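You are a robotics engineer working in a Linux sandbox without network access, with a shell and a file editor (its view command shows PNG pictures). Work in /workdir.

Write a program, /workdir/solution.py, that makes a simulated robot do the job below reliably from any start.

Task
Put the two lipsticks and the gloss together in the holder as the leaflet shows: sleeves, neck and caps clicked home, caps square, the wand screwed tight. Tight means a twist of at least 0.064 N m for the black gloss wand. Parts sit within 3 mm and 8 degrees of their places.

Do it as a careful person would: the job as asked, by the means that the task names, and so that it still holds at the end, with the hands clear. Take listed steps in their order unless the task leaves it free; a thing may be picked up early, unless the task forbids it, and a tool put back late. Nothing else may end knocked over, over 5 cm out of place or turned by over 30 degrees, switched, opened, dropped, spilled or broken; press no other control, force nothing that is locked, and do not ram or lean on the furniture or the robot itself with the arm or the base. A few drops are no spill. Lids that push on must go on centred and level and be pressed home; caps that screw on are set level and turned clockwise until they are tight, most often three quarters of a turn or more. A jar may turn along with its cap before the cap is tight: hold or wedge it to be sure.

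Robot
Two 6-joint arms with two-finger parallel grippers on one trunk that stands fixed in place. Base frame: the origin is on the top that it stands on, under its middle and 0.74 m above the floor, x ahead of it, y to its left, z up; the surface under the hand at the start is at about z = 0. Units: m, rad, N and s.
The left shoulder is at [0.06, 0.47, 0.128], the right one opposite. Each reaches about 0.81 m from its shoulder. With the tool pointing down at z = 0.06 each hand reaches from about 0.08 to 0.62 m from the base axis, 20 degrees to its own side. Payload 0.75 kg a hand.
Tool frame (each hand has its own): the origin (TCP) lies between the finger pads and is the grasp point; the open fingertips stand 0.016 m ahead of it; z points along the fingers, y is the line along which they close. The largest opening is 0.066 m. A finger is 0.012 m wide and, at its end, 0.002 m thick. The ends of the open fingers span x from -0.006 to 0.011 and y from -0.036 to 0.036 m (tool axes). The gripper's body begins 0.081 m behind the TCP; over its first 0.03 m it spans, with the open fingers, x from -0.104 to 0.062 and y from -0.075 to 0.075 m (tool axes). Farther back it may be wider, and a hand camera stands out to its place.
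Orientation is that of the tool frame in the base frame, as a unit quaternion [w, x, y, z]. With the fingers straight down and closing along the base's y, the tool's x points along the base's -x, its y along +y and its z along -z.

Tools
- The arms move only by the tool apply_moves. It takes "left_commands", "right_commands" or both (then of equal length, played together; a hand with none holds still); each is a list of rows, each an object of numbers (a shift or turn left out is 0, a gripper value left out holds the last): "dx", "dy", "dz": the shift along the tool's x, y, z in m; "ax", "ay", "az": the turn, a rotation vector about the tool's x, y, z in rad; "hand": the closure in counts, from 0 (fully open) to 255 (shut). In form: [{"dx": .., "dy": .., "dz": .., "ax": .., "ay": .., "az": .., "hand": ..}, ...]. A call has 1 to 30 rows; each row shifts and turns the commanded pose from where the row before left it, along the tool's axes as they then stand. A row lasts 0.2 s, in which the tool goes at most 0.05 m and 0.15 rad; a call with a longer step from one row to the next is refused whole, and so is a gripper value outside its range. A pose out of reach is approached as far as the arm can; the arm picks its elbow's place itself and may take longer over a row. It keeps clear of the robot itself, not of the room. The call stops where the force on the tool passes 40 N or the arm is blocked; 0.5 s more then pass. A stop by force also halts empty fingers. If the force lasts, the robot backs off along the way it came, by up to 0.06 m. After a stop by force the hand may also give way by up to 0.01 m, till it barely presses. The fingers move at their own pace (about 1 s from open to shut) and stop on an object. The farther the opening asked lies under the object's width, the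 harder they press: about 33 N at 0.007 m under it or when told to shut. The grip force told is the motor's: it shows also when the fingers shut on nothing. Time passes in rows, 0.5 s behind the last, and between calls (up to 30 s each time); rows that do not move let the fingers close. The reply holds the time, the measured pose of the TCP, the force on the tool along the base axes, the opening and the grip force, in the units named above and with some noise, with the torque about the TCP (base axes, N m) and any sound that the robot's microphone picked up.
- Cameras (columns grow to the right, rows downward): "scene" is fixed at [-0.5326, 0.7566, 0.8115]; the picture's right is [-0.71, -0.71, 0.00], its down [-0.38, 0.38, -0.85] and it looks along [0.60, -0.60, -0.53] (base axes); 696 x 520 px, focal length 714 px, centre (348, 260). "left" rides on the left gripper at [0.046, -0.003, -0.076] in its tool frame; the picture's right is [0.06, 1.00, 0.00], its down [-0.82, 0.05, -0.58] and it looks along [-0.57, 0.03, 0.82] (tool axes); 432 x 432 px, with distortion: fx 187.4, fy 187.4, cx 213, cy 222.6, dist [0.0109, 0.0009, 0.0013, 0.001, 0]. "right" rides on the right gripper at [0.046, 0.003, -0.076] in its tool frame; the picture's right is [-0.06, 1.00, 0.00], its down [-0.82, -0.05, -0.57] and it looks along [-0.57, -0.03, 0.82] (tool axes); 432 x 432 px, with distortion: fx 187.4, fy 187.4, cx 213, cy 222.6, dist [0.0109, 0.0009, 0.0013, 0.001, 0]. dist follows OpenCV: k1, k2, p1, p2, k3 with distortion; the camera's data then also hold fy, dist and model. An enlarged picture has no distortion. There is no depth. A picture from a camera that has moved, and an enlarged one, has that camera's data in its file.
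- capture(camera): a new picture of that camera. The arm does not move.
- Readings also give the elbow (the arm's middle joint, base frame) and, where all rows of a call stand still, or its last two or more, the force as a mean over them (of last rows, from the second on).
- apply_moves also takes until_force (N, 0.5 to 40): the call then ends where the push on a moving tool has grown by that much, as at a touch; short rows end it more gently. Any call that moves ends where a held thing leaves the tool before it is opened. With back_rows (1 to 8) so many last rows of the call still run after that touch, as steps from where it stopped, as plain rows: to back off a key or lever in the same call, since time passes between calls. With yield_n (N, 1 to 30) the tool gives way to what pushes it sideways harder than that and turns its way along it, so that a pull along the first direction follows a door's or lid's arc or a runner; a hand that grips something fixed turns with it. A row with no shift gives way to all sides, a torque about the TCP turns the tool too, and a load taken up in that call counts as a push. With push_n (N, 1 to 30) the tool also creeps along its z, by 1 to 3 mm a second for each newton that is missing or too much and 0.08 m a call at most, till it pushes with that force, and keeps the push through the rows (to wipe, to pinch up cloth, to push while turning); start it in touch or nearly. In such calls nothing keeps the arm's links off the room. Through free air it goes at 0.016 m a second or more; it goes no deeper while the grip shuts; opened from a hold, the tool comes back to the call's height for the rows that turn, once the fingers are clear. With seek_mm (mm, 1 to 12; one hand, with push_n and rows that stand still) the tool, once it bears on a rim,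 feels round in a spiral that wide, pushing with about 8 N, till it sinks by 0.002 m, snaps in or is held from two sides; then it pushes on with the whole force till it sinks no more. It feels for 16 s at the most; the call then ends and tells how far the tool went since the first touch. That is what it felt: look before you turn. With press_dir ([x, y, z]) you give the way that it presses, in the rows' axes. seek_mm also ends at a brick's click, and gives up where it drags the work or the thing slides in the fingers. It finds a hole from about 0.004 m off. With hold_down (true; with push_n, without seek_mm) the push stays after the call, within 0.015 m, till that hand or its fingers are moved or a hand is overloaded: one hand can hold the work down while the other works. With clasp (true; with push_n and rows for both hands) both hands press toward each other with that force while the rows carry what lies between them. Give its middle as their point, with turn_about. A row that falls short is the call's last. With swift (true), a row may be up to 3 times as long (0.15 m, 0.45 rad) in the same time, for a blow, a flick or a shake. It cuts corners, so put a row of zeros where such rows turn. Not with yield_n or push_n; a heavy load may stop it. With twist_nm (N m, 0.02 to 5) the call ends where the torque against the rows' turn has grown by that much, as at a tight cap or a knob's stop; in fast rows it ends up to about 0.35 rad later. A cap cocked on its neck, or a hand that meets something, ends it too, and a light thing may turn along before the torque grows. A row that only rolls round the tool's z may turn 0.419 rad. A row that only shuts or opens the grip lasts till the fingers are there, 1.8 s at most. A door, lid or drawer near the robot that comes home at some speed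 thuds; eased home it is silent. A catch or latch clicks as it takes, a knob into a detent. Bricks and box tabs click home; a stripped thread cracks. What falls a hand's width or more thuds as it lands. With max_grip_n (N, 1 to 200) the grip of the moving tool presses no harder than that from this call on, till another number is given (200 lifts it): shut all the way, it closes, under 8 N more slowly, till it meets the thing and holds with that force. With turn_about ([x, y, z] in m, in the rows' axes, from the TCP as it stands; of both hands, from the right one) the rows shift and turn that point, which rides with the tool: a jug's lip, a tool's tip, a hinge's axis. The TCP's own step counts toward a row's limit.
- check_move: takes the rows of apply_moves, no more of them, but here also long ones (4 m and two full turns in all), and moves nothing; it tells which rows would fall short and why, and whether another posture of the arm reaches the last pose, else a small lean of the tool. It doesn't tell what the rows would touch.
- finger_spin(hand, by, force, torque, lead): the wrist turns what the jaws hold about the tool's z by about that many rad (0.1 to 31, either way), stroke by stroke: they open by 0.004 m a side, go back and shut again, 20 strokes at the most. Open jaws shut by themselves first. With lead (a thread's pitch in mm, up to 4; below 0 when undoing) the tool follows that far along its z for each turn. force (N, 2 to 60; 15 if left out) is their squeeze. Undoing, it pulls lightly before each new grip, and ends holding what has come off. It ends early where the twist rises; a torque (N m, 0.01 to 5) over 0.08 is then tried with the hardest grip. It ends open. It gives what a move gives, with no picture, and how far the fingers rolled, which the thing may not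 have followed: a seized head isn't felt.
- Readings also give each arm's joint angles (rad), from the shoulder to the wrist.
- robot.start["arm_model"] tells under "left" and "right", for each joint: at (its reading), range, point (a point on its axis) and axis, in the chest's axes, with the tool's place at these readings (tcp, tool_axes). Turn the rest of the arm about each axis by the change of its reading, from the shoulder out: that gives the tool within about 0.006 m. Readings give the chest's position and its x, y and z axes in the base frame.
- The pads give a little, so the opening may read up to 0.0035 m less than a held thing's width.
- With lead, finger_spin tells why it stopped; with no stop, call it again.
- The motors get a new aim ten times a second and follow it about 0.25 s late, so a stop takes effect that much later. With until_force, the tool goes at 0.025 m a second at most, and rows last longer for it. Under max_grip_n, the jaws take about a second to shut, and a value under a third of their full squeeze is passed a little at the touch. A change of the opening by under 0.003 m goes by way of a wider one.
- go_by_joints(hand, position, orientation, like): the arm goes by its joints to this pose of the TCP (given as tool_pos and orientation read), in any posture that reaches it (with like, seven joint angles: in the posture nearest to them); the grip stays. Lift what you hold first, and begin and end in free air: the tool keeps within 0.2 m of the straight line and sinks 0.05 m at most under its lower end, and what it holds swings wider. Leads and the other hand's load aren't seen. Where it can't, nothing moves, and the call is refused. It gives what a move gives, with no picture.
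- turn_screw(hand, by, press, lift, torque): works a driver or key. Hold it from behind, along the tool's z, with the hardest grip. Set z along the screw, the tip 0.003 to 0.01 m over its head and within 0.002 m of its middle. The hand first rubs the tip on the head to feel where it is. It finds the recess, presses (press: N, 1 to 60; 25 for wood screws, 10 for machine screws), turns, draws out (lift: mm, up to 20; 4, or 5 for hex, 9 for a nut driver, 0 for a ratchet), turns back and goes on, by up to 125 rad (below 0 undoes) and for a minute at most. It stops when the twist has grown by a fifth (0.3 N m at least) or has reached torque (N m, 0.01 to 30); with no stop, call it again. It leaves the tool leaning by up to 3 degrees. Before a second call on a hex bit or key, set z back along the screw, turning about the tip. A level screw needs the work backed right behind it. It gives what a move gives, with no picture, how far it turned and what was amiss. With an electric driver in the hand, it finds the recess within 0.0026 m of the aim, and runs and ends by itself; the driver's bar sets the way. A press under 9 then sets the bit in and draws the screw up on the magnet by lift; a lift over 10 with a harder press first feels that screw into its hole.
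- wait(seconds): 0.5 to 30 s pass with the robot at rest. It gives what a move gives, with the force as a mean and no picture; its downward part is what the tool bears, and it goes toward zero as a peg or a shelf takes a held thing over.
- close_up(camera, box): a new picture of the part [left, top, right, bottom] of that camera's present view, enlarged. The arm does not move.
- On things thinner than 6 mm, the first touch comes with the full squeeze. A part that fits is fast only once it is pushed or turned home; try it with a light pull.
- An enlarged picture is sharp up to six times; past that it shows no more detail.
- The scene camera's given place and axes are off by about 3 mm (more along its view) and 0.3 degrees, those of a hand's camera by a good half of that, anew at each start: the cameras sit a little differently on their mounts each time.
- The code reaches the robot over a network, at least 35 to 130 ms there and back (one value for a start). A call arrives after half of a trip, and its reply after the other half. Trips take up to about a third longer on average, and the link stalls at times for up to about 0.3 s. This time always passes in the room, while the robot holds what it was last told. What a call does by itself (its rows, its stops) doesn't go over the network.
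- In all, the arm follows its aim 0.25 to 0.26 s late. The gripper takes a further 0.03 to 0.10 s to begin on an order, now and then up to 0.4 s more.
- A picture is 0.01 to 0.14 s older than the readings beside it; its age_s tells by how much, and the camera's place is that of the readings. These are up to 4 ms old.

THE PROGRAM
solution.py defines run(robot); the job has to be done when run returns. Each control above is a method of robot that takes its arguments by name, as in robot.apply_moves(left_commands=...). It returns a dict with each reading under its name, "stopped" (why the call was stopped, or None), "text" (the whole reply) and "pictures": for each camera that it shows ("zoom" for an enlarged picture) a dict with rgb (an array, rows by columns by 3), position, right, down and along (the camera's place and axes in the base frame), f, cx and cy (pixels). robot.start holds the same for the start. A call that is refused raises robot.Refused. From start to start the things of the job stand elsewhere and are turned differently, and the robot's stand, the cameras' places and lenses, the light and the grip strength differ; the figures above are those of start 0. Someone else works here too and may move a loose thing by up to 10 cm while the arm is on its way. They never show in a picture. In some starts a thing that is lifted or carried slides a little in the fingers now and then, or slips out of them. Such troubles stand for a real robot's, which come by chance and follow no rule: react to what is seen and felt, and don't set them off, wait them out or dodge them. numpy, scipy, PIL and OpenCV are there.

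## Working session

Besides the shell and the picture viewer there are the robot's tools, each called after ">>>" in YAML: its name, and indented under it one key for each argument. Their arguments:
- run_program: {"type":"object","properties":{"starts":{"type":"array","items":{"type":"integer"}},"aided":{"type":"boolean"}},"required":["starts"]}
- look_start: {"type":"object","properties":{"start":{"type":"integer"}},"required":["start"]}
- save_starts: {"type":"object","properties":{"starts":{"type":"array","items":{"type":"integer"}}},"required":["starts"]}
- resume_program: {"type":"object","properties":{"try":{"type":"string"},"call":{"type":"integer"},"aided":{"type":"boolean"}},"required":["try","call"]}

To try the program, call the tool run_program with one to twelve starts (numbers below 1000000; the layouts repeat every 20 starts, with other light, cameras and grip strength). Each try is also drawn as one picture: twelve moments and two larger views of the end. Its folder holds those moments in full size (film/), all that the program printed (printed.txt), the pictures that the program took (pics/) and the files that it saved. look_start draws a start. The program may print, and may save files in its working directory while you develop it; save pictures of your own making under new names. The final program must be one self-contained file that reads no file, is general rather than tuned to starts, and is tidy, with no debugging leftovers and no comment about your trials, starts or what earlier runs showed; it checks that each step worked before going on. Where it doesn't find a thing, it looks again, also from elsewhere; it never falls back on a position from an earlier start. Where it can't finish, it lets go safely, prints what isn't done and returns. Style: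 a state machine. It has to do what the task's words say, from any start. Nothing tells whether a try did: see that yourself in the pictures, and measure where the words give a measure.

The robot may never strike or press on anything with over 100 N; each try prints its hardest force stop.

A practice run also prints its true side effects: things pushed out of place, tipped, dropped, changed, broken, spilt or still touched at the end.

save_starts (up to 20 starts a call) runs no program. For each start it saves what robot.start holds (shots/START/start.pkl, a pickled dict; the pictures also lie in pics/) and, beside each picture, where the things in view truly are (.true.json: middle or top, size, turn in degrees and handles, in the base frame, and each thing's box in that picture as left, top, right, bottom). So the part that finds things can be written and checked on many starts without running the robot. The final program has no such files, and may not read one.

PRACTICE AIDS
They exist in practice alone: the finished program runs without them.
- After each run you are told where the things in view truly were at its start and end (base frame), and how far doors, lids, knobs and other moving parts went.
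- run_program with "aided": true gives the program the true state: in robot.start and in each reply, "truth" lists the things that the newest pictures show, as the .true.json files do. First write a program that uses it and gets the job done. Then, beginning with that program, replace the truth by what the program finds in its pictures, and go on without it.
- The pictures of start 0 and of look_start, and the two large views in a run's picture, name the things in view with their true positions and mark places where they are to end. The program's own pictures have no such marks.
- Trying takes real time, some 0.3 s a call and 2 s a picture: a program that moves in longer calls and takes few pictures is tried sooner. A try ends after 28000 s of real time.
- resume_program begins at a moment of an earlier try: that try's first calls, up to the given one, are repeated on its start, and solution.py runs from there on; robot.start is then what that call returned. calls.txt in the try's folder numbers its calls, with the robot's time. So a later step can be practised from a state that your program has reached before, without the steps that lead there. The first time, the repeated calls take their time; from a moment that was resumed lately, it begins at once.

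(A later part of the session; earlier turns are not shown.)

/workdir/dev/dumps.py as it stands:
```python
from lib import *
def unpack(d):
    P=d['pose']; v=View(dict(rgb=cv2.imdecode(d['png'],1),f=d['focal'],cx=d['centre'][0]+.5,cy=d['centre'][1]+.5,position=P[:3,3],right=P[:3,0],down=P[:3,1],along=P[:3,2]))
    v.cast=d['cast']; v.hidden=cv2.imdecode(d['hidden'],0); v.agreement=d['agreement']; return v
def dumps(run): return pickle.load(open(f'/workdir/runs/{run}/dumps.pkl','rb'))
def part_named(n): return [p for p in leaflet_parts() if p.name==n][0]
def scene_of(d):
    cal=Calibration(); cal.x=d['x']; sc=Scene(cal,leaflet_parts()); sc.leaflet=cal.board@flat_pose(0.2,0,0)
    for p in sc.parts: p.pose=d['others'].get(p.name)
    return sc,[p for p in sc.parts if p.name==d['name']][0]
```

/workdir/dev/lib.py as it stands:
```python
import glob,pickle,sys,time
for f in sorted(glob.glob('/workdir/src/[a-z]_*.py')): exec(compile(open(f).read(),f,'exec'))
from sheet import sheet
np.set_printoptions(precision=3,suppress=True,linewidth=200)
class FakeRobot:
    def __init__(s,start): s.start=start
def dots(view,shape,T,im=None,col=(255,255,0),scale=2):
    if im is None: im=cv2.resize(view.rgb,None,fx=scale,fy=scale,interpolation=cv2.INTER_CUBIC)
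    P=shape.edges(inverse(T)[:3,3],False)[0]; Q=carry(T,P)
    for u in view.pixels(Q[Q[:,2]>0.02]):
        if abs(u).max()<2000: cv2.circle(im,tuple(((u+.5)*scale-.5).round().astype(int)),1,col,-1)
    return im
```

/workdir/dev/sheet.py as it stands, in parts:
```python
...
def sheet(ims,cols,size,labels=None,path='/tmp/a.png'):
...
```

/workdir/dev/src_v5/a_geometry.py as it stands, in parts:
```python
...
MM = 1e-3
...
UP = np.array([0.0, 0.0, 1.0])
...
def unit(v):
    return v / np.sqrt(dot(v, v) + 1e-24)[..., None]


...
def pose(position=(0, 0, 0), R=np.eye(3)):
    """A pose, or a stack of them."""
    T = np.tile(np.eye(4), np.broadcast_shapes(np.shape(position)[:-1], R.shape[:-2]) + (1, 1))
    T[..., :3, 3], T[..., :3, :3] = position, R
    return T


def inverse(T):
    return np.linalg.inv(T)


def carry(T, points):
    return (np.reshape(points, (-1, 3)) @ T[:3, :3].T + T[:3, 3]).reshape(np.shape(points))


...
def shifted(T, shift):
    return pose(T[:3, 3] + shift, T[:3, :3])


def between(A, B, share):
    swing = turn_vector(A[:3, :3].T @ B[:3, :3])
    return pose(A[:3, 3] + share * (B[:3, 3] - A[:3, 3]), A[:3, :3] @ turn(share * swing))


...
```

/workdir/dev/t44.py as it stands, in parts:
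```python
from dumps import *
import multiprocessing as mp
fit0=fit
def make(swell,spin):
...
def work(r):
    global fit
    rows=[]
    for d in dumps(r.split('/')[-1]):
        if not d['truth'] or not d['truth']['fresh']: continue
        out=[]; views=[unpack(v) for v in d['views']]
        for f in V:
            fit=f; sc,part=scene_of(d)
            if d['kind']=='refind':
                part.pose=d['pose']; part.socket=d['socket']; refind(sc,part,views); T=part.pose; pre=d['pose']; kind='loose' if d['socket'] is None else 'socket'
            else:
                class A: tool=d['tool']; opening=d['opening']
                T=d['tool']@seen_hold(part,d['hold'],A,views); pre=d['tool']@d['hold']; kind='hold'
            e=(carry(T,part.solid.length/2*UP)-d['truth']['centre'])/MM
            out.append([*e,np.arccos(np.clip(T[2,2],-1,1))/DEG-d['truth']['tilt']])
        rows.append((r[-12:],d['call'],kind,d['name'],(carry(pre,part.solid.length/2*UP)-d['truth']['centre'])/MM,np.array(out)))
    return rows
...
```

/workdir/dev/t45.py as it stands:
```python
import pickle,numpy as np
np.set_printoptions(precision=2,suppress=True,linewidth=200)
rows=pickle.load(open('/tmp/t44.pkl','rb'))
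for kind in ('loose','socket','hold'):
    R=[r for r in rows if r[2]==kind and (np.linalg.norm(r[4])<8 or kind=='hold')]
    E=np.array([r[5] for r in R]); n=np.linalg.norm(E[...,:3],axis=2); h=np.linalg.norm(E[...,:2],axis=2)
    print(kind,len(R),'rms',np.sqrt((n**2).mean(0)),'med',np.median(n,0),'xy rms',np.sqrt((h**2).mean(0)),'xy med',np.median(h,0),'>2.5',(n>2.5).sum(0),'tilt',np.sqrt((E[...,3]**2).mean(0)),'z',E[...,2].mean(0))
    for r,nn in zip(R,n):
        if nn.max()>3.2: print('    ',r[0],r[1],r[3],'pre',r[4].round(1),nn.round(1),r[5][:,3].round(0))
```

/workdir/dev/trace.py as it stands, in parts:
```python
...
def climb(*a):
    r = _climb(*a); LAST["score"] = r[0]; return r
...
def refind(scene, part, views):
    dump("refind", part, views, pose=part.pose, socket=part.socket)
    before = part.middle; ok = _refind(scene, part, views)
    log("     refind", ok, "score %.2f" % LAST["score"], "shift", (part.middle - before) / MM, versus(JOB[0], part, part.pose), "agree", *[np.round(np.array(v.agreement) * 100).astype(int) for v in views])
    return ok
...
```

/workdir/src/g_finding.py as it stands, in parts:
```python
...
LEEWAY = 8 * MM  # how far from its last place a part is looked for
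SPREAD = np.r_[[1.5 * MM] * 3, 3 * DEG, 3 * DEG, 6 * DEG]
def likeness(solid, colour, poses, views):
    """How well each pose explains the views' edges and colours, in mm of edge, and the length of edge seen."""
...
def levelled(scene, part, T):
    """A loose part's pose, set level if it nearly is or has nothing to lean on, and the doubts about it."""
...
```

```bash
cd /workdir/dev; sed -i 's/fit=f; sc,part/lib.fit=f; sc,part/; s/^import multiprocessing as mp/import multiprocessing as mp, lib/' t44.py; time OMP_NUM_THREADS=1 OPENBLAS_NUM_THREADS=1 python3 t44.py 045 049 044 && python3 t45.py
```

```text
loose 279 rms [1.39 1.33 1.3  1.31 1.32] med [0.93 0.89 0.85 0.85 0.85] xy rms [1.14 1.14 1.14 1.15 1.18] xy med [0.76 0.74 0.73 0.73 0.72] >2.5 [12 10 10 10 10] tilt [0.29 0.29 0.29 0.29 0.29] z [0.15 0.14 0.15 0.15 0.14]
     045_start463 249 petal bullet pre [ 3.1 -0.1  2.8] [3.2 3.3 3.5 3.5 3.8] [-0.  0. -0. -0. -0.]
     045_start463 253 petal bullet pre [ 3.7 -0.3  4.4] [3.7 3.6 3.6 4.4 4.2] [ 0.  0.  0.  0. -0.]
     045_start463 257 petal bullet pre [ 4.1 -0.2  5.6] [3.2 3.  3.1 3.1 3.4] [-0. -0. -0. -0. -0.]
     049_start466 343 wiper neck pre [-0.5 -0.4  0.7] [4.3 4.4 4.3 4.3 4.4] [ 0.  0. -0. -0. -0.]
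     049_start466 349 wiper neck pre [-0.6 -0.3  0.8] [5.4 5.4 5.5 5.5 5.5] [-0. -0. -0. -0. -0.]
     049_start483 263 petal bullet pre [-0.3 -0.1 -0.1] [6.3 6.5 5.9 5.7 6.1] [-0. -0. -0. -0. -0.]
     044_start426 394 wiper neck pre [-0.4 -0.1  0.7] [4.2 4.2 4.3 4.3 4.4] [-0. -0. -0. -0.  0.]
     044_start426 398 wiper neck pre [-0.6 -0.   0.8] [5.1 5.  5.1 5.1 5.4] [-0.  0.  0.  0.  0.]
     044_start440 219 garnet bullet pre [-1.7 -1.7 -0.1] [3.9 3.9 4.1 4.2 4.4] [-0. -0. -0. -0. -0.]
socket 221 rms [0.67 0.64 0.65 0.65 0.66] med [0.56 0.55 0.55 0.54 0.55] xy rms [0.49 0.49 0.5  0.5  0.5 ] xy med [0.42 0.4  0.4  0.4  0.41] >2.5 [1 1 1 1 1] tilt [0.56 0.55 0.53 0.53 0.53] z [0.12 0.14 0.15 0.16 0.17]
hold 274 rms [1.82 1.8  1.64 1.64 1.79] med [0.99 0.94 0.92 0.92 0.92] xy rms [1.19 1.18 1.19 1.19 1.17] xy med [0.65 0.64 0.65 0.64 0.64] >2.5 [15 14 14 14 14] tilt [5.7  5.78 5.72 5.72 5.68] z [0.42 0.41 0.38 0.38 0.41]
     045_start455 281 garnet bullet pre [ 1.1 -0.3  1.8] [4.7 4.9 5.2 5.2 5.4] [0. 0. 0. 0. 0.]
     045_start455 429 wiper neck pre [0.8 0.6 3.3] [2.8 3.  3.1 3.1 3.2] [2. 1. 1. 1. 1.]
     045_start463 293 petal bullet pre [-0.3 -2.6 -0. ] [3.9 3.9 4.  3.8 3.7] [ -9.  -9.  -9. -10.  -9.]
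     049_start466 312 petal cap pre [-0.2  0.2  4.6] [3.7 3.2 3.3 3.3 3.3] [1. 1. 1. 1. 1.]
     049_start466 360 wiper neck pre [ 1.3 -4.1 -0.4] [3.2 3.2 3.3 3.3 3.5] [-1. -1. -2. -2. -4.]
     049_start483 128 gloss tube pre [-0.7 -2.4  0.8] [6.2 6.1 5.7 5.7 5.1] [-0. -0. -0. -0. -0.]
     049_start483 132 gloss tube pre [-1.  -2.5 -3.2] [4.9 4.4 4.2 4.2 4.1] [0. 0. 0. 0. 0.]
     049_start483 279 petal bullet pre [-1.6  2.1  3. ] [9.1 9.2 9.2 9.2 9.2] [14. 14. 14. 13. 13.]
     049_start483 283 petal bullet pre [2.9 7.8 3.9] [14.6 14.6  8.   8.  14.4] [-14. -14. -14. -14. -13.]
     049_start483 287 petal bullet pre [ 2.  6. 13.] [6.5 6.5 6.5 6.5 6.5] [-10. -10. -10. -10. -11.]
     049_start483 291 petal bullet pre [1.2 6.3 3.1] [7.  7.  7.1 7.1 7.1] [-10. -10. -11. -11. -11.]
     044_start426 407 wiper neck pre [ 1.4 -2.3  4.7] [4.4 4.5 4.5 4.5 4.5] [-3. -2. -2. -2. -0.]
real	3m17.018s
user	6m19.391s
sys	0m1.026s
```

```bash
cd /workdir/dev; cat > t46.py <<'EOF'
from dumps import *
ims=[];L=[]
for a in sys.argv[1:]:
  run,calls=a.split(':'); calls=[int(c) for c in calls.split(',')]
  run=glob.glob(f'../runs/{run[:3]}_start{run[4:]}')[0].split('/')[-1]
  for d in dumps(run):
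    if d['call'] in calls and d['kind']=='refind':
        sc,part=scene_of(d); views=[unpack(v) for v in d['views']]; v=views[0]
        part.pose=d['pose']; part.socket=d['socket']; ok=refind(sc,part,views)
        print(d['truth'], 'axis',d['pose'][:3,2], d['pose'][:3,0],part.pose[:3,2],part.pose[:3,0],'cam',v.pose[:3,3],'ray',unit(part.middle-v.pose[:3,3]))
        for T in (d['pose'],part.pose):
            ims.append(dots(v,part.solid,inverse(v.pose)@T,scale=1)); L.append('%s %.0f/%.0f'%(a,*np.ravel(likeness(part.solid,part.colour,T[None],[v]))))
sheet(ims,4,432,L)
EOF
python3 t46.py 049/483:263 049/466:343,349 044/440:219
```

```text
{'name': 'petal lipstick bullet', 'centre': array([0.16 , 0.154, 0.006]), 'size': [0.012, 0.012, 0.036], 'yaw': 90.0, 'tilt': 90, 'foot_top_z': [-0.002, 0.013], 'fresh': True} axis [-1.     0.018 -0.001] [-0.001 -0.078 -0.997] [-1.    -0.002  0.002] [-0.002 -0.064 -0.998] cam [0.054 0.157 0.052] ray [ 0.934 -0.032 -0.355]
{'name': 'white wiper neck', 'centre': array([ 0.457, -0.217,  0.008]), 'size': [0.018, 0.018, 0.022], 'yaw': 59.0, 'tilt': 105, 'foot_top_z': [-0.006, 0.023], 'fresh': True} axis [ 0.396 -0.882 -0.257] [-0.041  0.263 -0.964] [ 0.413 -0.873 -0.259] [-0.047  0.264 -0.963] cam [ 0.413 -0.135  0.086] ray [ 0.376 -0.689 -0.62 ]
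{'name': 'white wiper neck', 'centre': array([ 0.457, -0.216,  0.008]), 'size': [0.018, 0.018, 0.022], 'yaw': 59.0, 'tilt': 105, 'foot_top_z': [-0.006, 0.023], 'fresh': True} axis [ 0.419 -0.87  -0.258] [-0.049  0.262 -0.964] [ 0.401 -0.879 -0.258] [ 0.004  0.284 -0.959] cam [ 0.488 -0.312  0.05 ] ray [-0.289  0.895 -0.34 ]
{'name': 'garnet lipstick bullet', 'centre': array([0.392, 0.074, 0.014]), 'size': [0.012, 0.012, 0.036], 'yaw': 134.0, 'tilt': 90, 'foot_top_z': [0.005, 0.022], 'fresh': True} axis [0.707 0.707 0.   ] [ 0.514 -0.514  0.687] [0.72  0.694 0.   ] [ 0.479 -0.496  0.724] cam [0.447 0.152 0.077] ray [-0.478 -0.701 -0.529]
```

View /tmp/a.png

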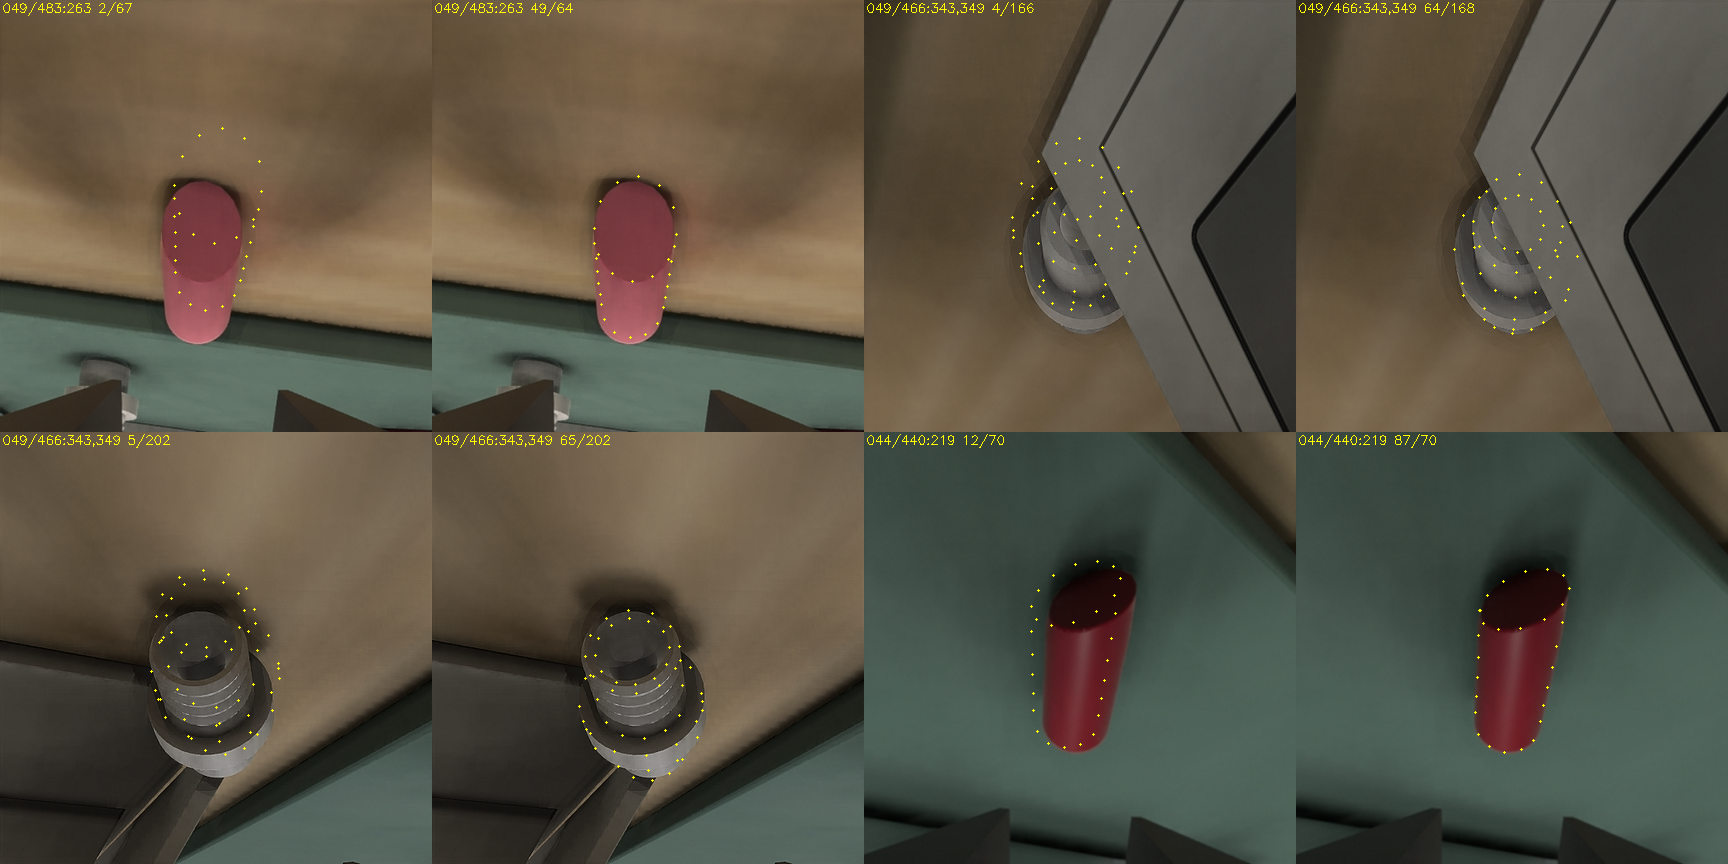

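```bash
cd /workdir/dev; cat > t47.py <<'EOF'
from t44 import *
import t44
def refind2(scene, part, views, k):
    shifts = np.linspace(-0.75, 0.75, 7) * LEEWAY
    poses = np.array([shifted(part.pose, views[0].pose[:3, :2] @ (x, y)) for x in shifts for y in shifts])
    score, T = climb(part.solid, part.colour, poses, views, SPREAD)
    R = between(part.pose, T, 0.5)[:3, :3]
    level, doubts = levelled(scene, part, pose(part.middle - R @ part.solid.middle, R))
    return [f(part.solid, level, views, np.r_[np.array(kk)*MM,doubts[3:]], T) for f in (fit0,make(0.6,0.01)) for kk in k]
def work(r):
    rows=[]
    for d in dumps(r.split('/')[-1]):
        if d['kind']!='refind' or d['socket'] is not None or not d['truth'] or not d['truth']['fresh']: continue
        sc,part=scene_of(d); views=[unpack(v) for v in d['views']]; part.pose=d['pose']
        pre=(carry(d['pose'],part.solid.length/2*UP)-d['truth']['centre'])/MM
        if np.linalg.norm(pre)>8: continue
        ray=unit(part.middle-views[0].pose[:3,3])
        E=np.array([(carry(T,part.solid.length/2*UP)-d['truth']['centre'])/MM for T in refind2(sc,part,views,[(3,3,1.5),(2,2,2),(3,3,3),(1.5,1.5,1.5)])])
        rows.append((r[-12:],d['call'],d['name'],pre,ray,E@ray))
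    return rows
if __name__=='__main__':
    cv2.setNumThreads(1)
    rs=[r for p in sys.argv[1:] for r in sorted(glob.glob(f'../runs/{p}*'))]
    with mp.Pool(2) as P: rows=sum(P.map(work,rs,1),[])
    np.set_printoptions(precision=2)
    A=np.array([r[5] for r in rows]); low=np.array([r[4][2]>-0.7 for r in rows])
    print(len(A),np.sqrt((A**2).mean(0)),A.mean(0)); print(low.sum(),np.sqrt((A[low]**2).mean(0)),A[low].mean(0))
    for r in rows:
        if abs(r[5]).max()>2.2: print(r[0],r[1],r[2],r[3].round(1),r[4][2].round(2),r[5].round(1))
EOF
time OMP_NUM_THREADS=1 OPENBLAS_NUM_THREADS=1 python3 t47.py 043 045 049 044
```

```text
372 [0.79 0.85 1.09 0.71 0.61 0.55 0.64 0.53] [ 0.03 -0.02  0.04 -0.04  0.05 -0.03  0.03 -0.05]
31 [1.37 1.27 1.38 1.25 1.33 1.16 1.18 1.19] [ 0.43 -0.02 -0.12 -0.08  0.7   0.07  0.11  0.08]
043_start419 114 gloss tube [-0.1  0.2 -0.2] -0.96 [1.5 1.9 2.4 1.5 0.3 0.5 0.9 0.3]
043_start421 174 gold sleeve [0.1 0.6 0.9] -0.95 [-0.5 -1.8 -2.4 -1.  -0.1 -0.5 -0.9 -0.3]
043_start426 107 gloss tube [-0.3 -0.5  0.3] -0.96 [1.5 2.  2.7 1.4 0.2 0.3 0.7 0.1]
043_start426 388 wiper neck [-0.1  0.   0.8] -0.98 [-2.2 -2.9 -3.3 -2.3 -0.9 -1.3 -1.8 -1.1]
043_start426 503 wiper neck [ 0.5 -1.3  4.2] -0.95 [-4.9 -4.1 -3.9 -3.1 -5.1 -3.8 -3.2 -3.3]
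043_start432 130 gloss tube [-0.3 -0.1 -0.2] -0.96 [1.4 1.7 2.3 1.4 0.2 0.5 1.  0.3]
043_start432 223 silver sleeve [-1. -1.  0.] -0.95 [-1.2 -1.8 -2.2 -1.5 -0.4 -0.7 -1.  -0.5]
043_start435 157 gloss tube [0.3 1.1 0.1] -0.95 [1.6 2.  2.2 1.6 0.5 0.8 1.3 0.6]
045_start450 167 gloss tube [ 0.3  1.  -0. ] -0.96 [1.7 2.  2.3 1.6 0.5 0.7 1.1 0.5]
045_start453 94 petal case [-0.1 -0.8  0.1] -0.98 [-1.1 -1.4 -2.6 -0.6 -0.5 -0.6 -1.1 -0.4]
045_start453 283 garnet cap [ 0.6 -0.5  0.2] -0.96 [2.2 2.4 2.5 2.2 1.  1.2 1.5 1. ]
045_start455 167 gloss tube [0.5 1.5 0.1] -0.96 [1.8 2.3 2.7 1.8 0.5 0.9 1.3 0.7]
045_start455 414 wiper neck [0.6 1.4 0.7] -0.86 [ 0.7  1.2  2.2  0.5 -0.4 -0.3  0.4 -0.6]
045_start463 141 gloss tube [ 1.  -2.9  0. ] -0.96 [ 1.1  1.3  3.1  0.9  0.   0.1  0.8 -0.3]
045_start463 249 petal bullet [ 3.1 -0.1  2.8] -0.63 [2.3 2.2 1.6 2.3 2.5 2.1 1.6 2.3]
045_start463 253 petal bullet [ 3.7 -0.3  4.4] -0.64 [-2.6 -2.8 -2.8 -2.6 -2.4 -2.7 -2.7 -2.7]
045_start463 257 petal bullet [ 4.1 -0.2  5.6] -0.63 [ 2.3  2.4 -0.1  2.9  2.4  2.7  2.1  2.9]
045_start463 261 petal bullet [ 4.1 -0.3  5. ] -0.63 [-1.5 -3.1 -3.8 -3.3 -1.8 -2.6 -2.3 -2.8]
049_start466 167 silver sleeve [-0.2 -0.2 -0.1] -0.95 [-1.2 -1.5 -2.3 -0.7 -0.5 -0.4 -0.7 -0.2]
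049_start466 349 wiper neck [-0.6 -0.3  0.8] -0.38 [ 2.  -0.4  0.5 -0.8  2.2 -0.3  0.4 -0.5]
049_start475 234 gloss tube [0.3 0.7 0.3] -0.96 [1.9 2.3 2.7 1.8 0.6 0.7 1.2 0.5]
049_start477 195 garnet bullet [0.4 0.4 1. ] -0.9 [0.2 0.5 2.8 0.2 0.5 0.8 1.3 0.6]
049_start483 142 gloss tube [-1.  -3.9  0. ] -0.95 [ 0.7  1.5  2.5 -0.1 -0.1 -0.1  0.7 -0.5]
049_start483 263 petal bullet [-0.3 -0.1 -0.1] -0.4 [ 3.3 -0.2 -2.1 -0.3  2.7 -0.7 -0.9 -0.6]
044_start426 165 gloss tube [-0.1 -0.1  0.2] -0.96 [1.2 1.5 2.9 1.1 0.3 0.5 1.1 0.2]
044_start426 224 silver sleeve [-0.1 -0.1 -0. ] -0.95 [-1.1 -1.3 -2.5 -0.6 -0.5 -0.3 -0.7 -0.2]
044_start440 219 garnet bullet [-1.7 -1.7 -0.1] -0.54 [2.7 2.1 2.4 2.1 2.9 2.3 2.5 2.2]
044_start442 167 gloss tube [ 0.3  0.4 -0.4] -0.95 [1.3 2.2 2.9 1.2 0.5 0.7 1.1 0.5]
044_start449 103 gloss tube [-0.2  0.6  0.2] -0.96 [1.2 2.  2.3 1.4 0.2 0.4 0.6 0.3]
real	0m25.826s
user	0m48.228s
sys	0m1.108s
```

```bash
cd /workdir; ls; wc -l src/*; cat mk.sh; ls runs | tail -12
```

```text
__pycache__
data
dev
mk.sh
pics
runs
shots
solution.py
src
start0
truth_all.txt
   170 src/a_geometry.py
    93 src/b_shapes.py
   137 src/b_solids.py
   239 src/c_vision.py
    98 src/d_calibration.py
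   187 src/e_arm.py
   174 src/f_scene.py
   293 src/g_finding.py
   298 src/h_planning.py
   438 src/z_job.py
  2127 total
#!/bin/bash
# mk.sh [dev files]: builds solution.py
cd /workdir
cat src/[a-z]_*.py "$@" > solution.py
python3 -m py_compile solution.py && wc -l solution.py
045_start455
045_start457
045_start463
046_start457
047_start457
048_start453
049_start466
049_start475
049_start476
049_start477
049_start483
049_start495
```

```bash
cd /workdir; cat src/g_finding.py; cat dev/t44.py
```

```text
# ---------------------------------------------------------------------------- finding parts

LEVELS = np.arange(5, 75, 6) * MM
LEAST_LIKENESS = {"plain": 0.1, "black": 0.2, "gold": 0.2, "petal": 0.25, "garnet": 0.25, "coral": 0.25}
SURE_MARGIN, FAIR_MARGIN = 30, 15  # by how much one way round must explain the views better than another
LEEWAY = 8 * MM  # how far from its last place a part is looked for
SPREAD = np.r_[[1.5 * MM] * 3, 3 * DEG, 3 * DEG, 6 * DEG]


def likeness(solid, colour, poses, views):
    """How well each pose explains the views' edges and colours, in mm of edge, and the length of edge seen."""
    total, length = np.zeros(len(poses)), np.zeros(len(poses))
    for view in views:
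        seen = inverse(view.pose) @ poses
        points, tangents, weights, outer = solid.outline(-np.einsum("nij,ni->nj", seen[:, :3, :3], seen[:, :3, 3]))
        points, tangents = carry_each(seen, points), tangents @ seen[:, :3, :3].transpose(0, 2, 1)
        pixels, core = view.pixels(points), view.pixels(carry_each(seen, solid.core))
        x, y = np.moveaxis(unit(tangents[..., :2] - points[..., :2] / points[..., 2:] * tangents[..., 2:]), 2, 0)
        grain = sample(view.grain, pixels)
        edge = grain[..., 0] * (y * y - x * x) - 2 * grain[..., 1] * x * y
        across = np.stack([-y, x], 2)
        across *= np.sign(dot(across, pixels - core.mean(1, keepdims=True)))[..., None]
        across *= 1.5 + 0.8 * MM * view.focal / np.maximum(points[..., 2:], 0.03)
        tint = view.tint(colour)
        border = sample(tint, pixels - across) - sample(tint, pixels + across)
        filling = sample(tint, core).mean(1, keepdims=True)
        weights = weights * view.shows(pixels) / MM
        total += (weights * (edge - 0.3 + outer * (0.4 * border + 0.5 * filling - 0.15))).sum(1)
        length += weights.sum(1)
    return total, length


def moved(solid, poses, steps):
    """The poses shifted, and turned about the solid's middle, along the base axes."""
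    turns = Rotation.from_rotvec(steps[:, 3:]).as_matrix() @ poses[:, :3, :3]
    return pose(carry_each(poses, solid.middle[None])[:, 0] + steps[:, :3] - turns @ solid.middle, turns)


def climb(solid, colour, poses, views, spread, settle=None):
    """A random search for the likeliest pose near some poses: its likeness per mm of edge, and the pose."""
    random = np.random.default_rng(0)
    for scale in (1, 1, 0.7, 0.5, 0.3, 0.2):
        best = poses[np.argsort(-likeness(solid, colour, poses, views)[0])[:8]]
        steps = random.normal(size=(120, 6)) * scale * spread
        steps[:len(best)] = 0
        poses = moved(solid, np.resize(best, (120, 4, 4)), steps)
        poses = settle(solid, poses) if settle else poses
    total, length = likeness(solid, colour, poses, views)
    k = total.argmax()
    return total[k] / (length[k] + 60), poses[k]


def fit(solid, T, views, doubts, start=None):
    """The pose near T whose edges lie on those in the views; the fit begins at start."""
    start = T if start is None else start
    step = np.r_[carry(start, solid.middle) - carry(T, solid.middle), turn_vector(start[:3, :3] @ T[:3, :3].T)]

    def place(x):
        return moved(solid, T[None], x[None])[0]

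    step, _, _ = adjust(lambda poses, reach: [Match(view, solid, P, reach) for view, P in zip(views, poses)],
                        lambda x: [inverse(view.pose) @ place(x) for view in views],
                        step, about_zero(*doubts), (5, 4, 3), noise=1.5)
    return place(step)


def facing(views, point, count=8):
    """The views that show a point largest."""
    showing = [view for view in views if view.shows(view.project(point), -20)] or views[:1]
    return sorted(showing, key=lambda view: np.linalg.norm(view.pose[:3, 3] - point) / view.focal)[:count]


def at_rest(solid, T):
    """The pose turned onto the nearest way of resting on a level face, and the angle that this takes."""
    up = T[2, :3]
    tilt = solid.rests[np.abs(solid.rests - np.arccos(np.clip(up[2], -1, 1))).argmin()]
    side = np.arctan2(up[1], up[0])
    side -= wrapped(side, np.pi / 2) * solid.square
    level = T[:3, :3] @ about_z(side) @ about_y(tilt) @ UP
    angle = angle_between(level, UP)
    return moved(solid, T[None], np.r_[0, 0, 0, angle * unit(np.cross(level, UP))][None])[0], angle


def reversals(solid, T):
    """The pose, and the others in which the solid fills about the same space."""
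    turns = [np.eye(3), about_y(np.pi)]
    if solid.square and solid.length < 1.2 * solid.width:
        turns += [about_z(k * np.pi / 2) @ about_y(np.pi / 2) for k in range(4)]
    if solid.slant:
        turns = [R @ about_z(k * np.pi / 4) for R in turns for k in range(8)]
    if solid is NECK:
        turns.append(turn(np.pi * T[2, :3]))
    return np.array([T @ pose(solid.middle - R @ solid.middle, R) for R in turns])


def levelled(scene, part, T):
    """A loose part's pose, set level if it nearly is or has nothing to lean on, and the doubts about it."""
    solid, hull = part.solid, carry(T, part.solid.hull)
    level, angle = at_rest(solid, T)
    propped = np.ptp(scene.floor(hull, -2 * MM)) > 0 or scene.clearance(hull, part, floor=False).min() < 3 * MM
    if propped and angle * solid.length > 7 * MM:
        return T, np.r_[[2 * MM] * 3, [4 * DEG] * 3]
    return scene.rested(solid, level[None])[0], np.r_[2 * MM, 2 * MM, 1.5 * MM, 0.5 * DEG, 0.5 * DEG, 6 * DEG]


def bore_showing(solid, T, view):
    """How plainly a view shows the bore in a square solid's end (up to 1), or a blank face there (down to -1)."""
    width, z = solid.bores[0]
    x, y = np.meshgrid(*[np.linspace(-0.5, 0.5, 33) * solid.width] * 2)
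    face = view.project(carry(T, np.dstack([x, y, 0 * x + z])))
    squarely = unit(carry(inverse(T), view.pose[:3, 3]) - z * UP)[2] * np.sign(z - solid.length / 2)
    x, y, _ = compass(16).T
    slanting = sample(grain_of(sample(view.image, face), 1.0)[..., 1], 16 + 16 * width / solid.width * np.c_[x, y])
    ring = slanting @ (x * y) / 4
    return np.clip(2 * squarely - 0.2, 0, 1) * view.shows(face).mean() ** 4 * np.clip(ring / 0.3 - 1, -1, 1)


def ways_round(scene, part, T, views):
    """A loose part's reversals, each fitted to the views, and how well each explains them."""
    starts = [levelled(scene, part, option) for option in scene.rested(part.solid, reversals(part.solid, T))]
    options = np.array([fit(part.solid, start, views, doubts) for start, doubts in starts])
    scores = np.zeros(len(options))
    for view in views:
        own = np.array([fit(part.solid, option, [view], np.r_[[0.7 * MM] * 3, [DEG] * 3]) for option in options])
        if part.solid.square:
            scores += [2 * SURE_MARGIN * bore_showing(part.solid, option, view) for option in own]
        else:
            scores += likeness(part.solid, part.colour, own, [view.reduced(T[:3, 3], 0.55 * MM)])[0]
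    return options, scores


def place_part(scene, part, T, views):
    """Sets a loose part's pose from a rough one and the views of it, telling its ends apart where they allow."""
    options, scores = ways_round(scene, part, T, views)
    scores -= FAIR_MARGIN * (options[:, 2, 2] < -0.9)
    best = scores.argmax()
    rivals = np.where(options[:, :3, 2] @ options[best, :3, 2] < 0.7, scores, -np.inf)
    part.pose, part.views, part.certainty = options[best], views, scores[best] - rivals.max()
    part.rival = options[rivals.argmax()] if part.certainty < SURE_MARGIN else None


def reversed_in(scene, part, view):
    """Whether a view plainly shows a loose part another way round; if so, its pose is set right."""
    options, scores = ways_round(scene, part, part.pose, [view])
    other = options[:, :3, 2] @ part.pose[:3, 2] < 0.7
    plain = scores[other].max() > scores[~other].max() + max(part.certainty, SURE_MARGIN)
    if plain:
        part.put(options[scores.argmax()])
    return plain


def in_socket(part, socket, views):
    """The likeness and the pose of a part that stands in a socket or on its mouth."""
    solid, spins = part.solid.above(part.sunk - MM), HEADINGS[::2] if part.solid.slant else [0]
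    poses = np.array([socket @ pose(z * UP, about_z(spin)) for z in np.arange(-4 * MM, part.depth + MM, MM) for spin in spins])
    score, T = climb(solid, part.colour, poses, views, SPREAD * (0.4, 0.4, 0.4, 0.1, 0.1, 0.5))
    rise = T[2, 3] - socket[2, 3]
    upright = pose(socket[:3, 3] + rise * (rise > 6 * MM) * UP, about_z(np.arctan2(T[1, 0], T[0, 0])))
    return score, fit(solid, upright, views, np.r_[0.8 * MM, 0.8 * MM, 1.5 * MM, DEG, DEG, 5 * DEG], T)


def refind(scene, part, views):
    """Corrects a part's pose by fresh views; false if they do not show it about there."""
    if part.socket is None:
        shifts = np.linspace(-0.75, 0.75, 7) * LEEWAY
        poses = np.array([shifted(part.pose, views[0].pose[:3, :2] @ (x, y)) for x in shifts for y in shifts])
        score, T = climb(part.solid, part.colour, poses, views, SPREAD)
        R = between(part.pose, T, 0.5)[:3, :3]
        level, doubts = levelled(scene, part, pose(part.middle - R @ part.solid.middle, R))
        T = fit(part.solid, level, views, doubts * (1.5, 1.5, 1, 1, 1, 1), T)
    else:
        score, T = in_socket(part, part.socket, views)
    shift = np.linalg.norm((carry(T, part.solid.middle) - part.middle)[:2])
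    part.pose = T
    return score > LEAST_LIKENESS[part.colour] * (0.6 if shift < LEEWAY / 3 else 1) and shift < LEEWAY


def seen_hold(part, hold, arm, views):
    """The part's pose in the tool frame, as the hand's own view, one from the side and the opening show it."""
    views = [view.from_frame(arm.tool) for view in views]
    doubts = np.r_[1.5 * MM, 0.2 * MM, 1.0 * MM, 0.5 * DEG, 3 * DEG, 0.5 * DEG]
    _, kept = climb(part.solid, part.colour, hold[None], views, np.r_[MM, 0, 1.5 * MM, 0, DEG, 0])
    kept = fit(part.solid, hold, views, doubts, kept)
    swung = np.array([pose(PAD, about_y(tilt)) @ pose(-PAD) @ hold @ pose(slide * UP)
                      for tilt in np.arange(-84, 85, 3) * DEG for slide in np.arange(-9, 10, 3) * MM])
    _, slid = climb(part.solid, part.colour, swung, views, np.r_[2 * MM, 0, 3 * MM, 0, 2 * DEG, 0])
    slid = fit(part.solid, slid, views, doubts * (2, 1, 4, 1, 2, 1))
    scores, lengths = likeness(part.solid, part.colour, np.array([kept, slid]), views)
    scores = (scores - (0, 0.1 * lengths[0])).clip(np.array([0.08, -1]) * lengths)
    scores += [0.3 * lengths[0] * grips(arm, part.solid, option) for option in (kept, slid)]
    return (kept, slid)[scores.argmax()]


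def peaks(values, places, spacing, least, count):
    """The places of the highest local maxima."""
    top = (values == ndimage.maximum_filter(values, spacing)) & (values > least)
    return places[top][np.argsort(-values[top])[:count]]


class Search:
    """Looks for lost parts in a set of views, within a box on the table."""

    def __init__(self, scene, views, low, high, colours):
        self.scene, self.views = scene, views
        self.grid = np.stack(np.meshgrid(np.arange(low[0], high[0], CELL), np.arange(low[1], high[1], CELL), LEVELS,
                                         indexing="ij"), -1)
        free = (self.grid[..., 2] > scene.floor(self.grid) + 2 * MM) & (scene.leaflet_clearance(self.grid) > 0)
        for part in scene.others():
            free &= part.solid.clearance(carry(inverse(part.pose), self.grid)) > 3 * MM
        self.volumes = {colour: free * volume for colour, volume in self.vote(sorted({"plain", *colours}))}

    def vote(self, colours):
        """Each colour with the share of the views that show it in each cell."""
        votes, voters = np.zeros((2, len(colours), *self.grid.shape[:3]), np.float32)
        for view in self.views:
            pixels = view.project(self.grid)
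            shown = view.shows(pixels)
            for k, colour in enumerate(colours):
                fixed = self.scene.lookalikes(view, colour)
                view.tint(colour)[fixed > 0] = 0
                votes[k][shown] += sample(view.tint(colour), pixels[shown])
                voters[k][shown] += 1 - 0.75 * sample(fixed, pixels[shown])
        return zip(colours, votes / (voters + 0.5))

    def colour_spots(self, colour):
        """The places where a colour gathers, the likeliest first."""
        columns = ndimage.gaussian_filter(self.volumes[colour], (1, 1, 0.5)).max(2)
        return peaks(ndimage.white_tophat(columns, 13), self.grid[:, :, 0], 7, 0.12, 10)

    def ring_spots(self, solid):
        """The places where a ring shows at the height of a standing solid's top."""
        low, high = self.grid[0, 0, 0], self.grid[-1, -1, 0]
        tops = np.stack(np.meshgrid(np.arange(low[0], high[0], MM), np.arange(low[1], high[1], MM), [0.0]), -1)[:, :, 0]
        tops[..., 2] = np.minimum(self.scene.floor(tops), BOARD_TOP) + solid.length
        votes, voters = 0, 0.5
        for view in self.views:
            pixels = view.project(tops)
            shown = view.shows(pixels)[..., None]
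            votes, voters = votes + shown * grain_of(sample(view.image, pixels), 0.7), voters + shown
        x, y = np.meshgrid(np.arange(-10, 11), np.arange(-10, 11))
        band = np.exp(-(np.hypot(x, y) - solid.sections[-1, 2] / 2 / MM + 0.5) ** 2)
        rings = sum(cv2.filter2D((votes / voters)[..., k], -1, wave(2 * np.arctan2(y, x)) * band / band.sum())
                    for k, wave in enumerate((np.cos, np.sin)))
        return peaks(rings, tops, 15, 0.15, 5)

    def poses_over(self, part, spot):
        """Poses in which the part covers a spot and much of its colour, standing, leaning or lying."""
        solid, count = part.solid, 6000
        random = np.random.default_rng(0)
        tilts = random.choice([0, 0, 0, 28, 68, 90, 90, 90, 90, 110, 180], count) * DEG
        turns = about_z(random.uniform(0, 2 * np.pi, count)) @ about_y(tilts)
        pins = solid.core[random.integers(len(solid.core), size=count)]
        places = spot - (turns @ pins[..., None])[..., 0] + random.normal(size=(count, 3)) * 2 * MM
        poses = self.scene.rested(solid, pose(places, turns))
        cells = (carry_each(poses, solid.core) - self.grid[0, 0, 0]) / (CELL, CELL, LEVELS[1] - LEVELS[0])
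        filling = ndimage.map_coordinates(self.volumes[part.colour], np.moveaxis(cells, 2, 0), order=1).mean(1)
        return poses[np.argsort(-filling)[:400]]

    def candidates(self, part):
        """The poses that the part may have, each after its likeness."""
        starts = [self.poses_over(part, spot) for spot in self.colour_spots(part.colour)]
        if not part.solid.square:
            starts += [pose(top - part.solid.length * UP)[None] for top in self.ring_spots(part.solid)]
        return [climb(part.solid, part.colour, poses, facing(self.views, carry(poses[0], part.solid.middle)),
                      SPREAD, self.scene.rested) for poses in starts]

    def oddness(self, part, T):
        """What to take off the likeness of a pose on a block or on clutter, which can mimic a part."""
        core = carry(T, part.solid.core)
        on_clutter = part.colour in COLOURLESS and self.scene.clutter_gap(core).mean() < 6 * MM
        return 0.2 * (self.scene.floor(core).mean() > 2 * BOARD_TOP) + 0.25 * on_clutter

    def map_clutter(self):
        """Notes the large things beside the board: the cloth and the robot's own feet."""
        large = ndimage.grey_opening(ndimage.median_filter(self.volumes["plain"][:, :, 0], 3), 9) > 0.35
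        large[0, 0] = True
        gaps = ndimage.distance_transform_edt(~large) - ndimage.distance_transform_edt(large)
        self.scene.clutter = self.grid[0, 0, 0, :2], gaps * CELL

    def locate(self, parts):
        """Gives each of the parts the likeliest pose that no other part takes up; the first may be in its seat."""
        found = [(score - self.oddness(part, T), T, part, None) for part in parts for score, T in self.candidates(part)]
        for part in parts[:1]:
            seat = self.scene.seat(part)
            found.append((*in_socket(part, seat, facing(self.views, carry(seat, part.solid.middle))), part, seat))
        for score, T, part, socket in sorted(found, key=lambda candidate: -candidate[0]):
            if part.pose is None and score > LEAST_LIKENESS[part.colour]:
                if socket is not None:
                    part.put(T, socket)
                elif self.scene.vacant(part, T):
                    place_part(self.scene, part, T, facing(self.views, carry(T, part.solid.middle), 6))
from dumps import *
import multiprocessing as mp, lib
fit0=fit
def make(swell,spin):
    def fit(solid, T, views, doubts, start=None):
        start = T if start is None else start
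        step = np.r_[carry(start, solid.middle) - carry(T, solid.middle), turn_vector(start[:3, :3] @ T[:3, :3].T), 0, 0]
        size = np.array([solid.width, solid.width, solid.length])
        def place(x):
            return moved(solid, T[None], x[None, :6])[0] @ pose(R=about_z(x[6]))
        def swollen(x):
            return place(x) @ pose(-solid.middle * x[7] / size, np.diag(1 + x[7] / size))
        step, _, _ = adjust(lambda poses, reach: [Match(view, solid, P, reach) for view, P in zip(views, poses)],
                            lambda x: [inverse(view.pose) @ swollen(x) for view in views],
                            step, about_zero(*doubts, spin * DEG if solid.slant else 1e-4, swell * MM), (5, 4, 3), noise=1.5)
        return place(step)
    return fit
V=[fit0,make(0.3,0.01),make(0.6,0.01),make(0.6,15),make(1.2,15)]
def work(r):
    global fit
    rows=[]
    for d in dumps(r.split('/')[-1]):
        if not d['truth'] or not d['truth']['fresh']: continue
        out=[]; views=[unpack(v) for v in d['views']]
        for f in V:
            lib.fit=f; sc,part=scene_of(d)
            if d['kind']=='refind':
                part.pose=d['pose']; part.socket=d['socket']; refind(sc,part,views); T=part.pose; pre=d['pose']; kind='loose' if d['socket'] is None else 'socket'
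            else:
                class A: tool=d['tool']; opening=d['opening']
                T=d['tool']@seen_hold(part,d['hold'],A,views); pre=d['tool']@d['hold']; kind='hold'
            e=(carry(T,part.solid.length/2*UP)-d['truth']['centre'])/MM
            out.append([*e,np.arccos(np.clip(T[2,2],-1,1))/DEG-d['truth']['tilt']])
        rows.append((r[-12:],d['call'],kind,d['name'],(carry(pre,part.solid.length/2*UP)-d['truth']['centre'])/MM,np.array(out)))
    return rows
if __name__=='__main__':
    cv2.setNumThreads(1)
    rs=[r for p in sys.argv[1:] for r in sorted(glob.glob(f'../runs/{p}*'))]
    with mp.Pool(2) as P: rows=sum(P.map(work,rs,1),[])
    pickle.dump(rows,open('/tmp/t44.pkl','wb'))
```

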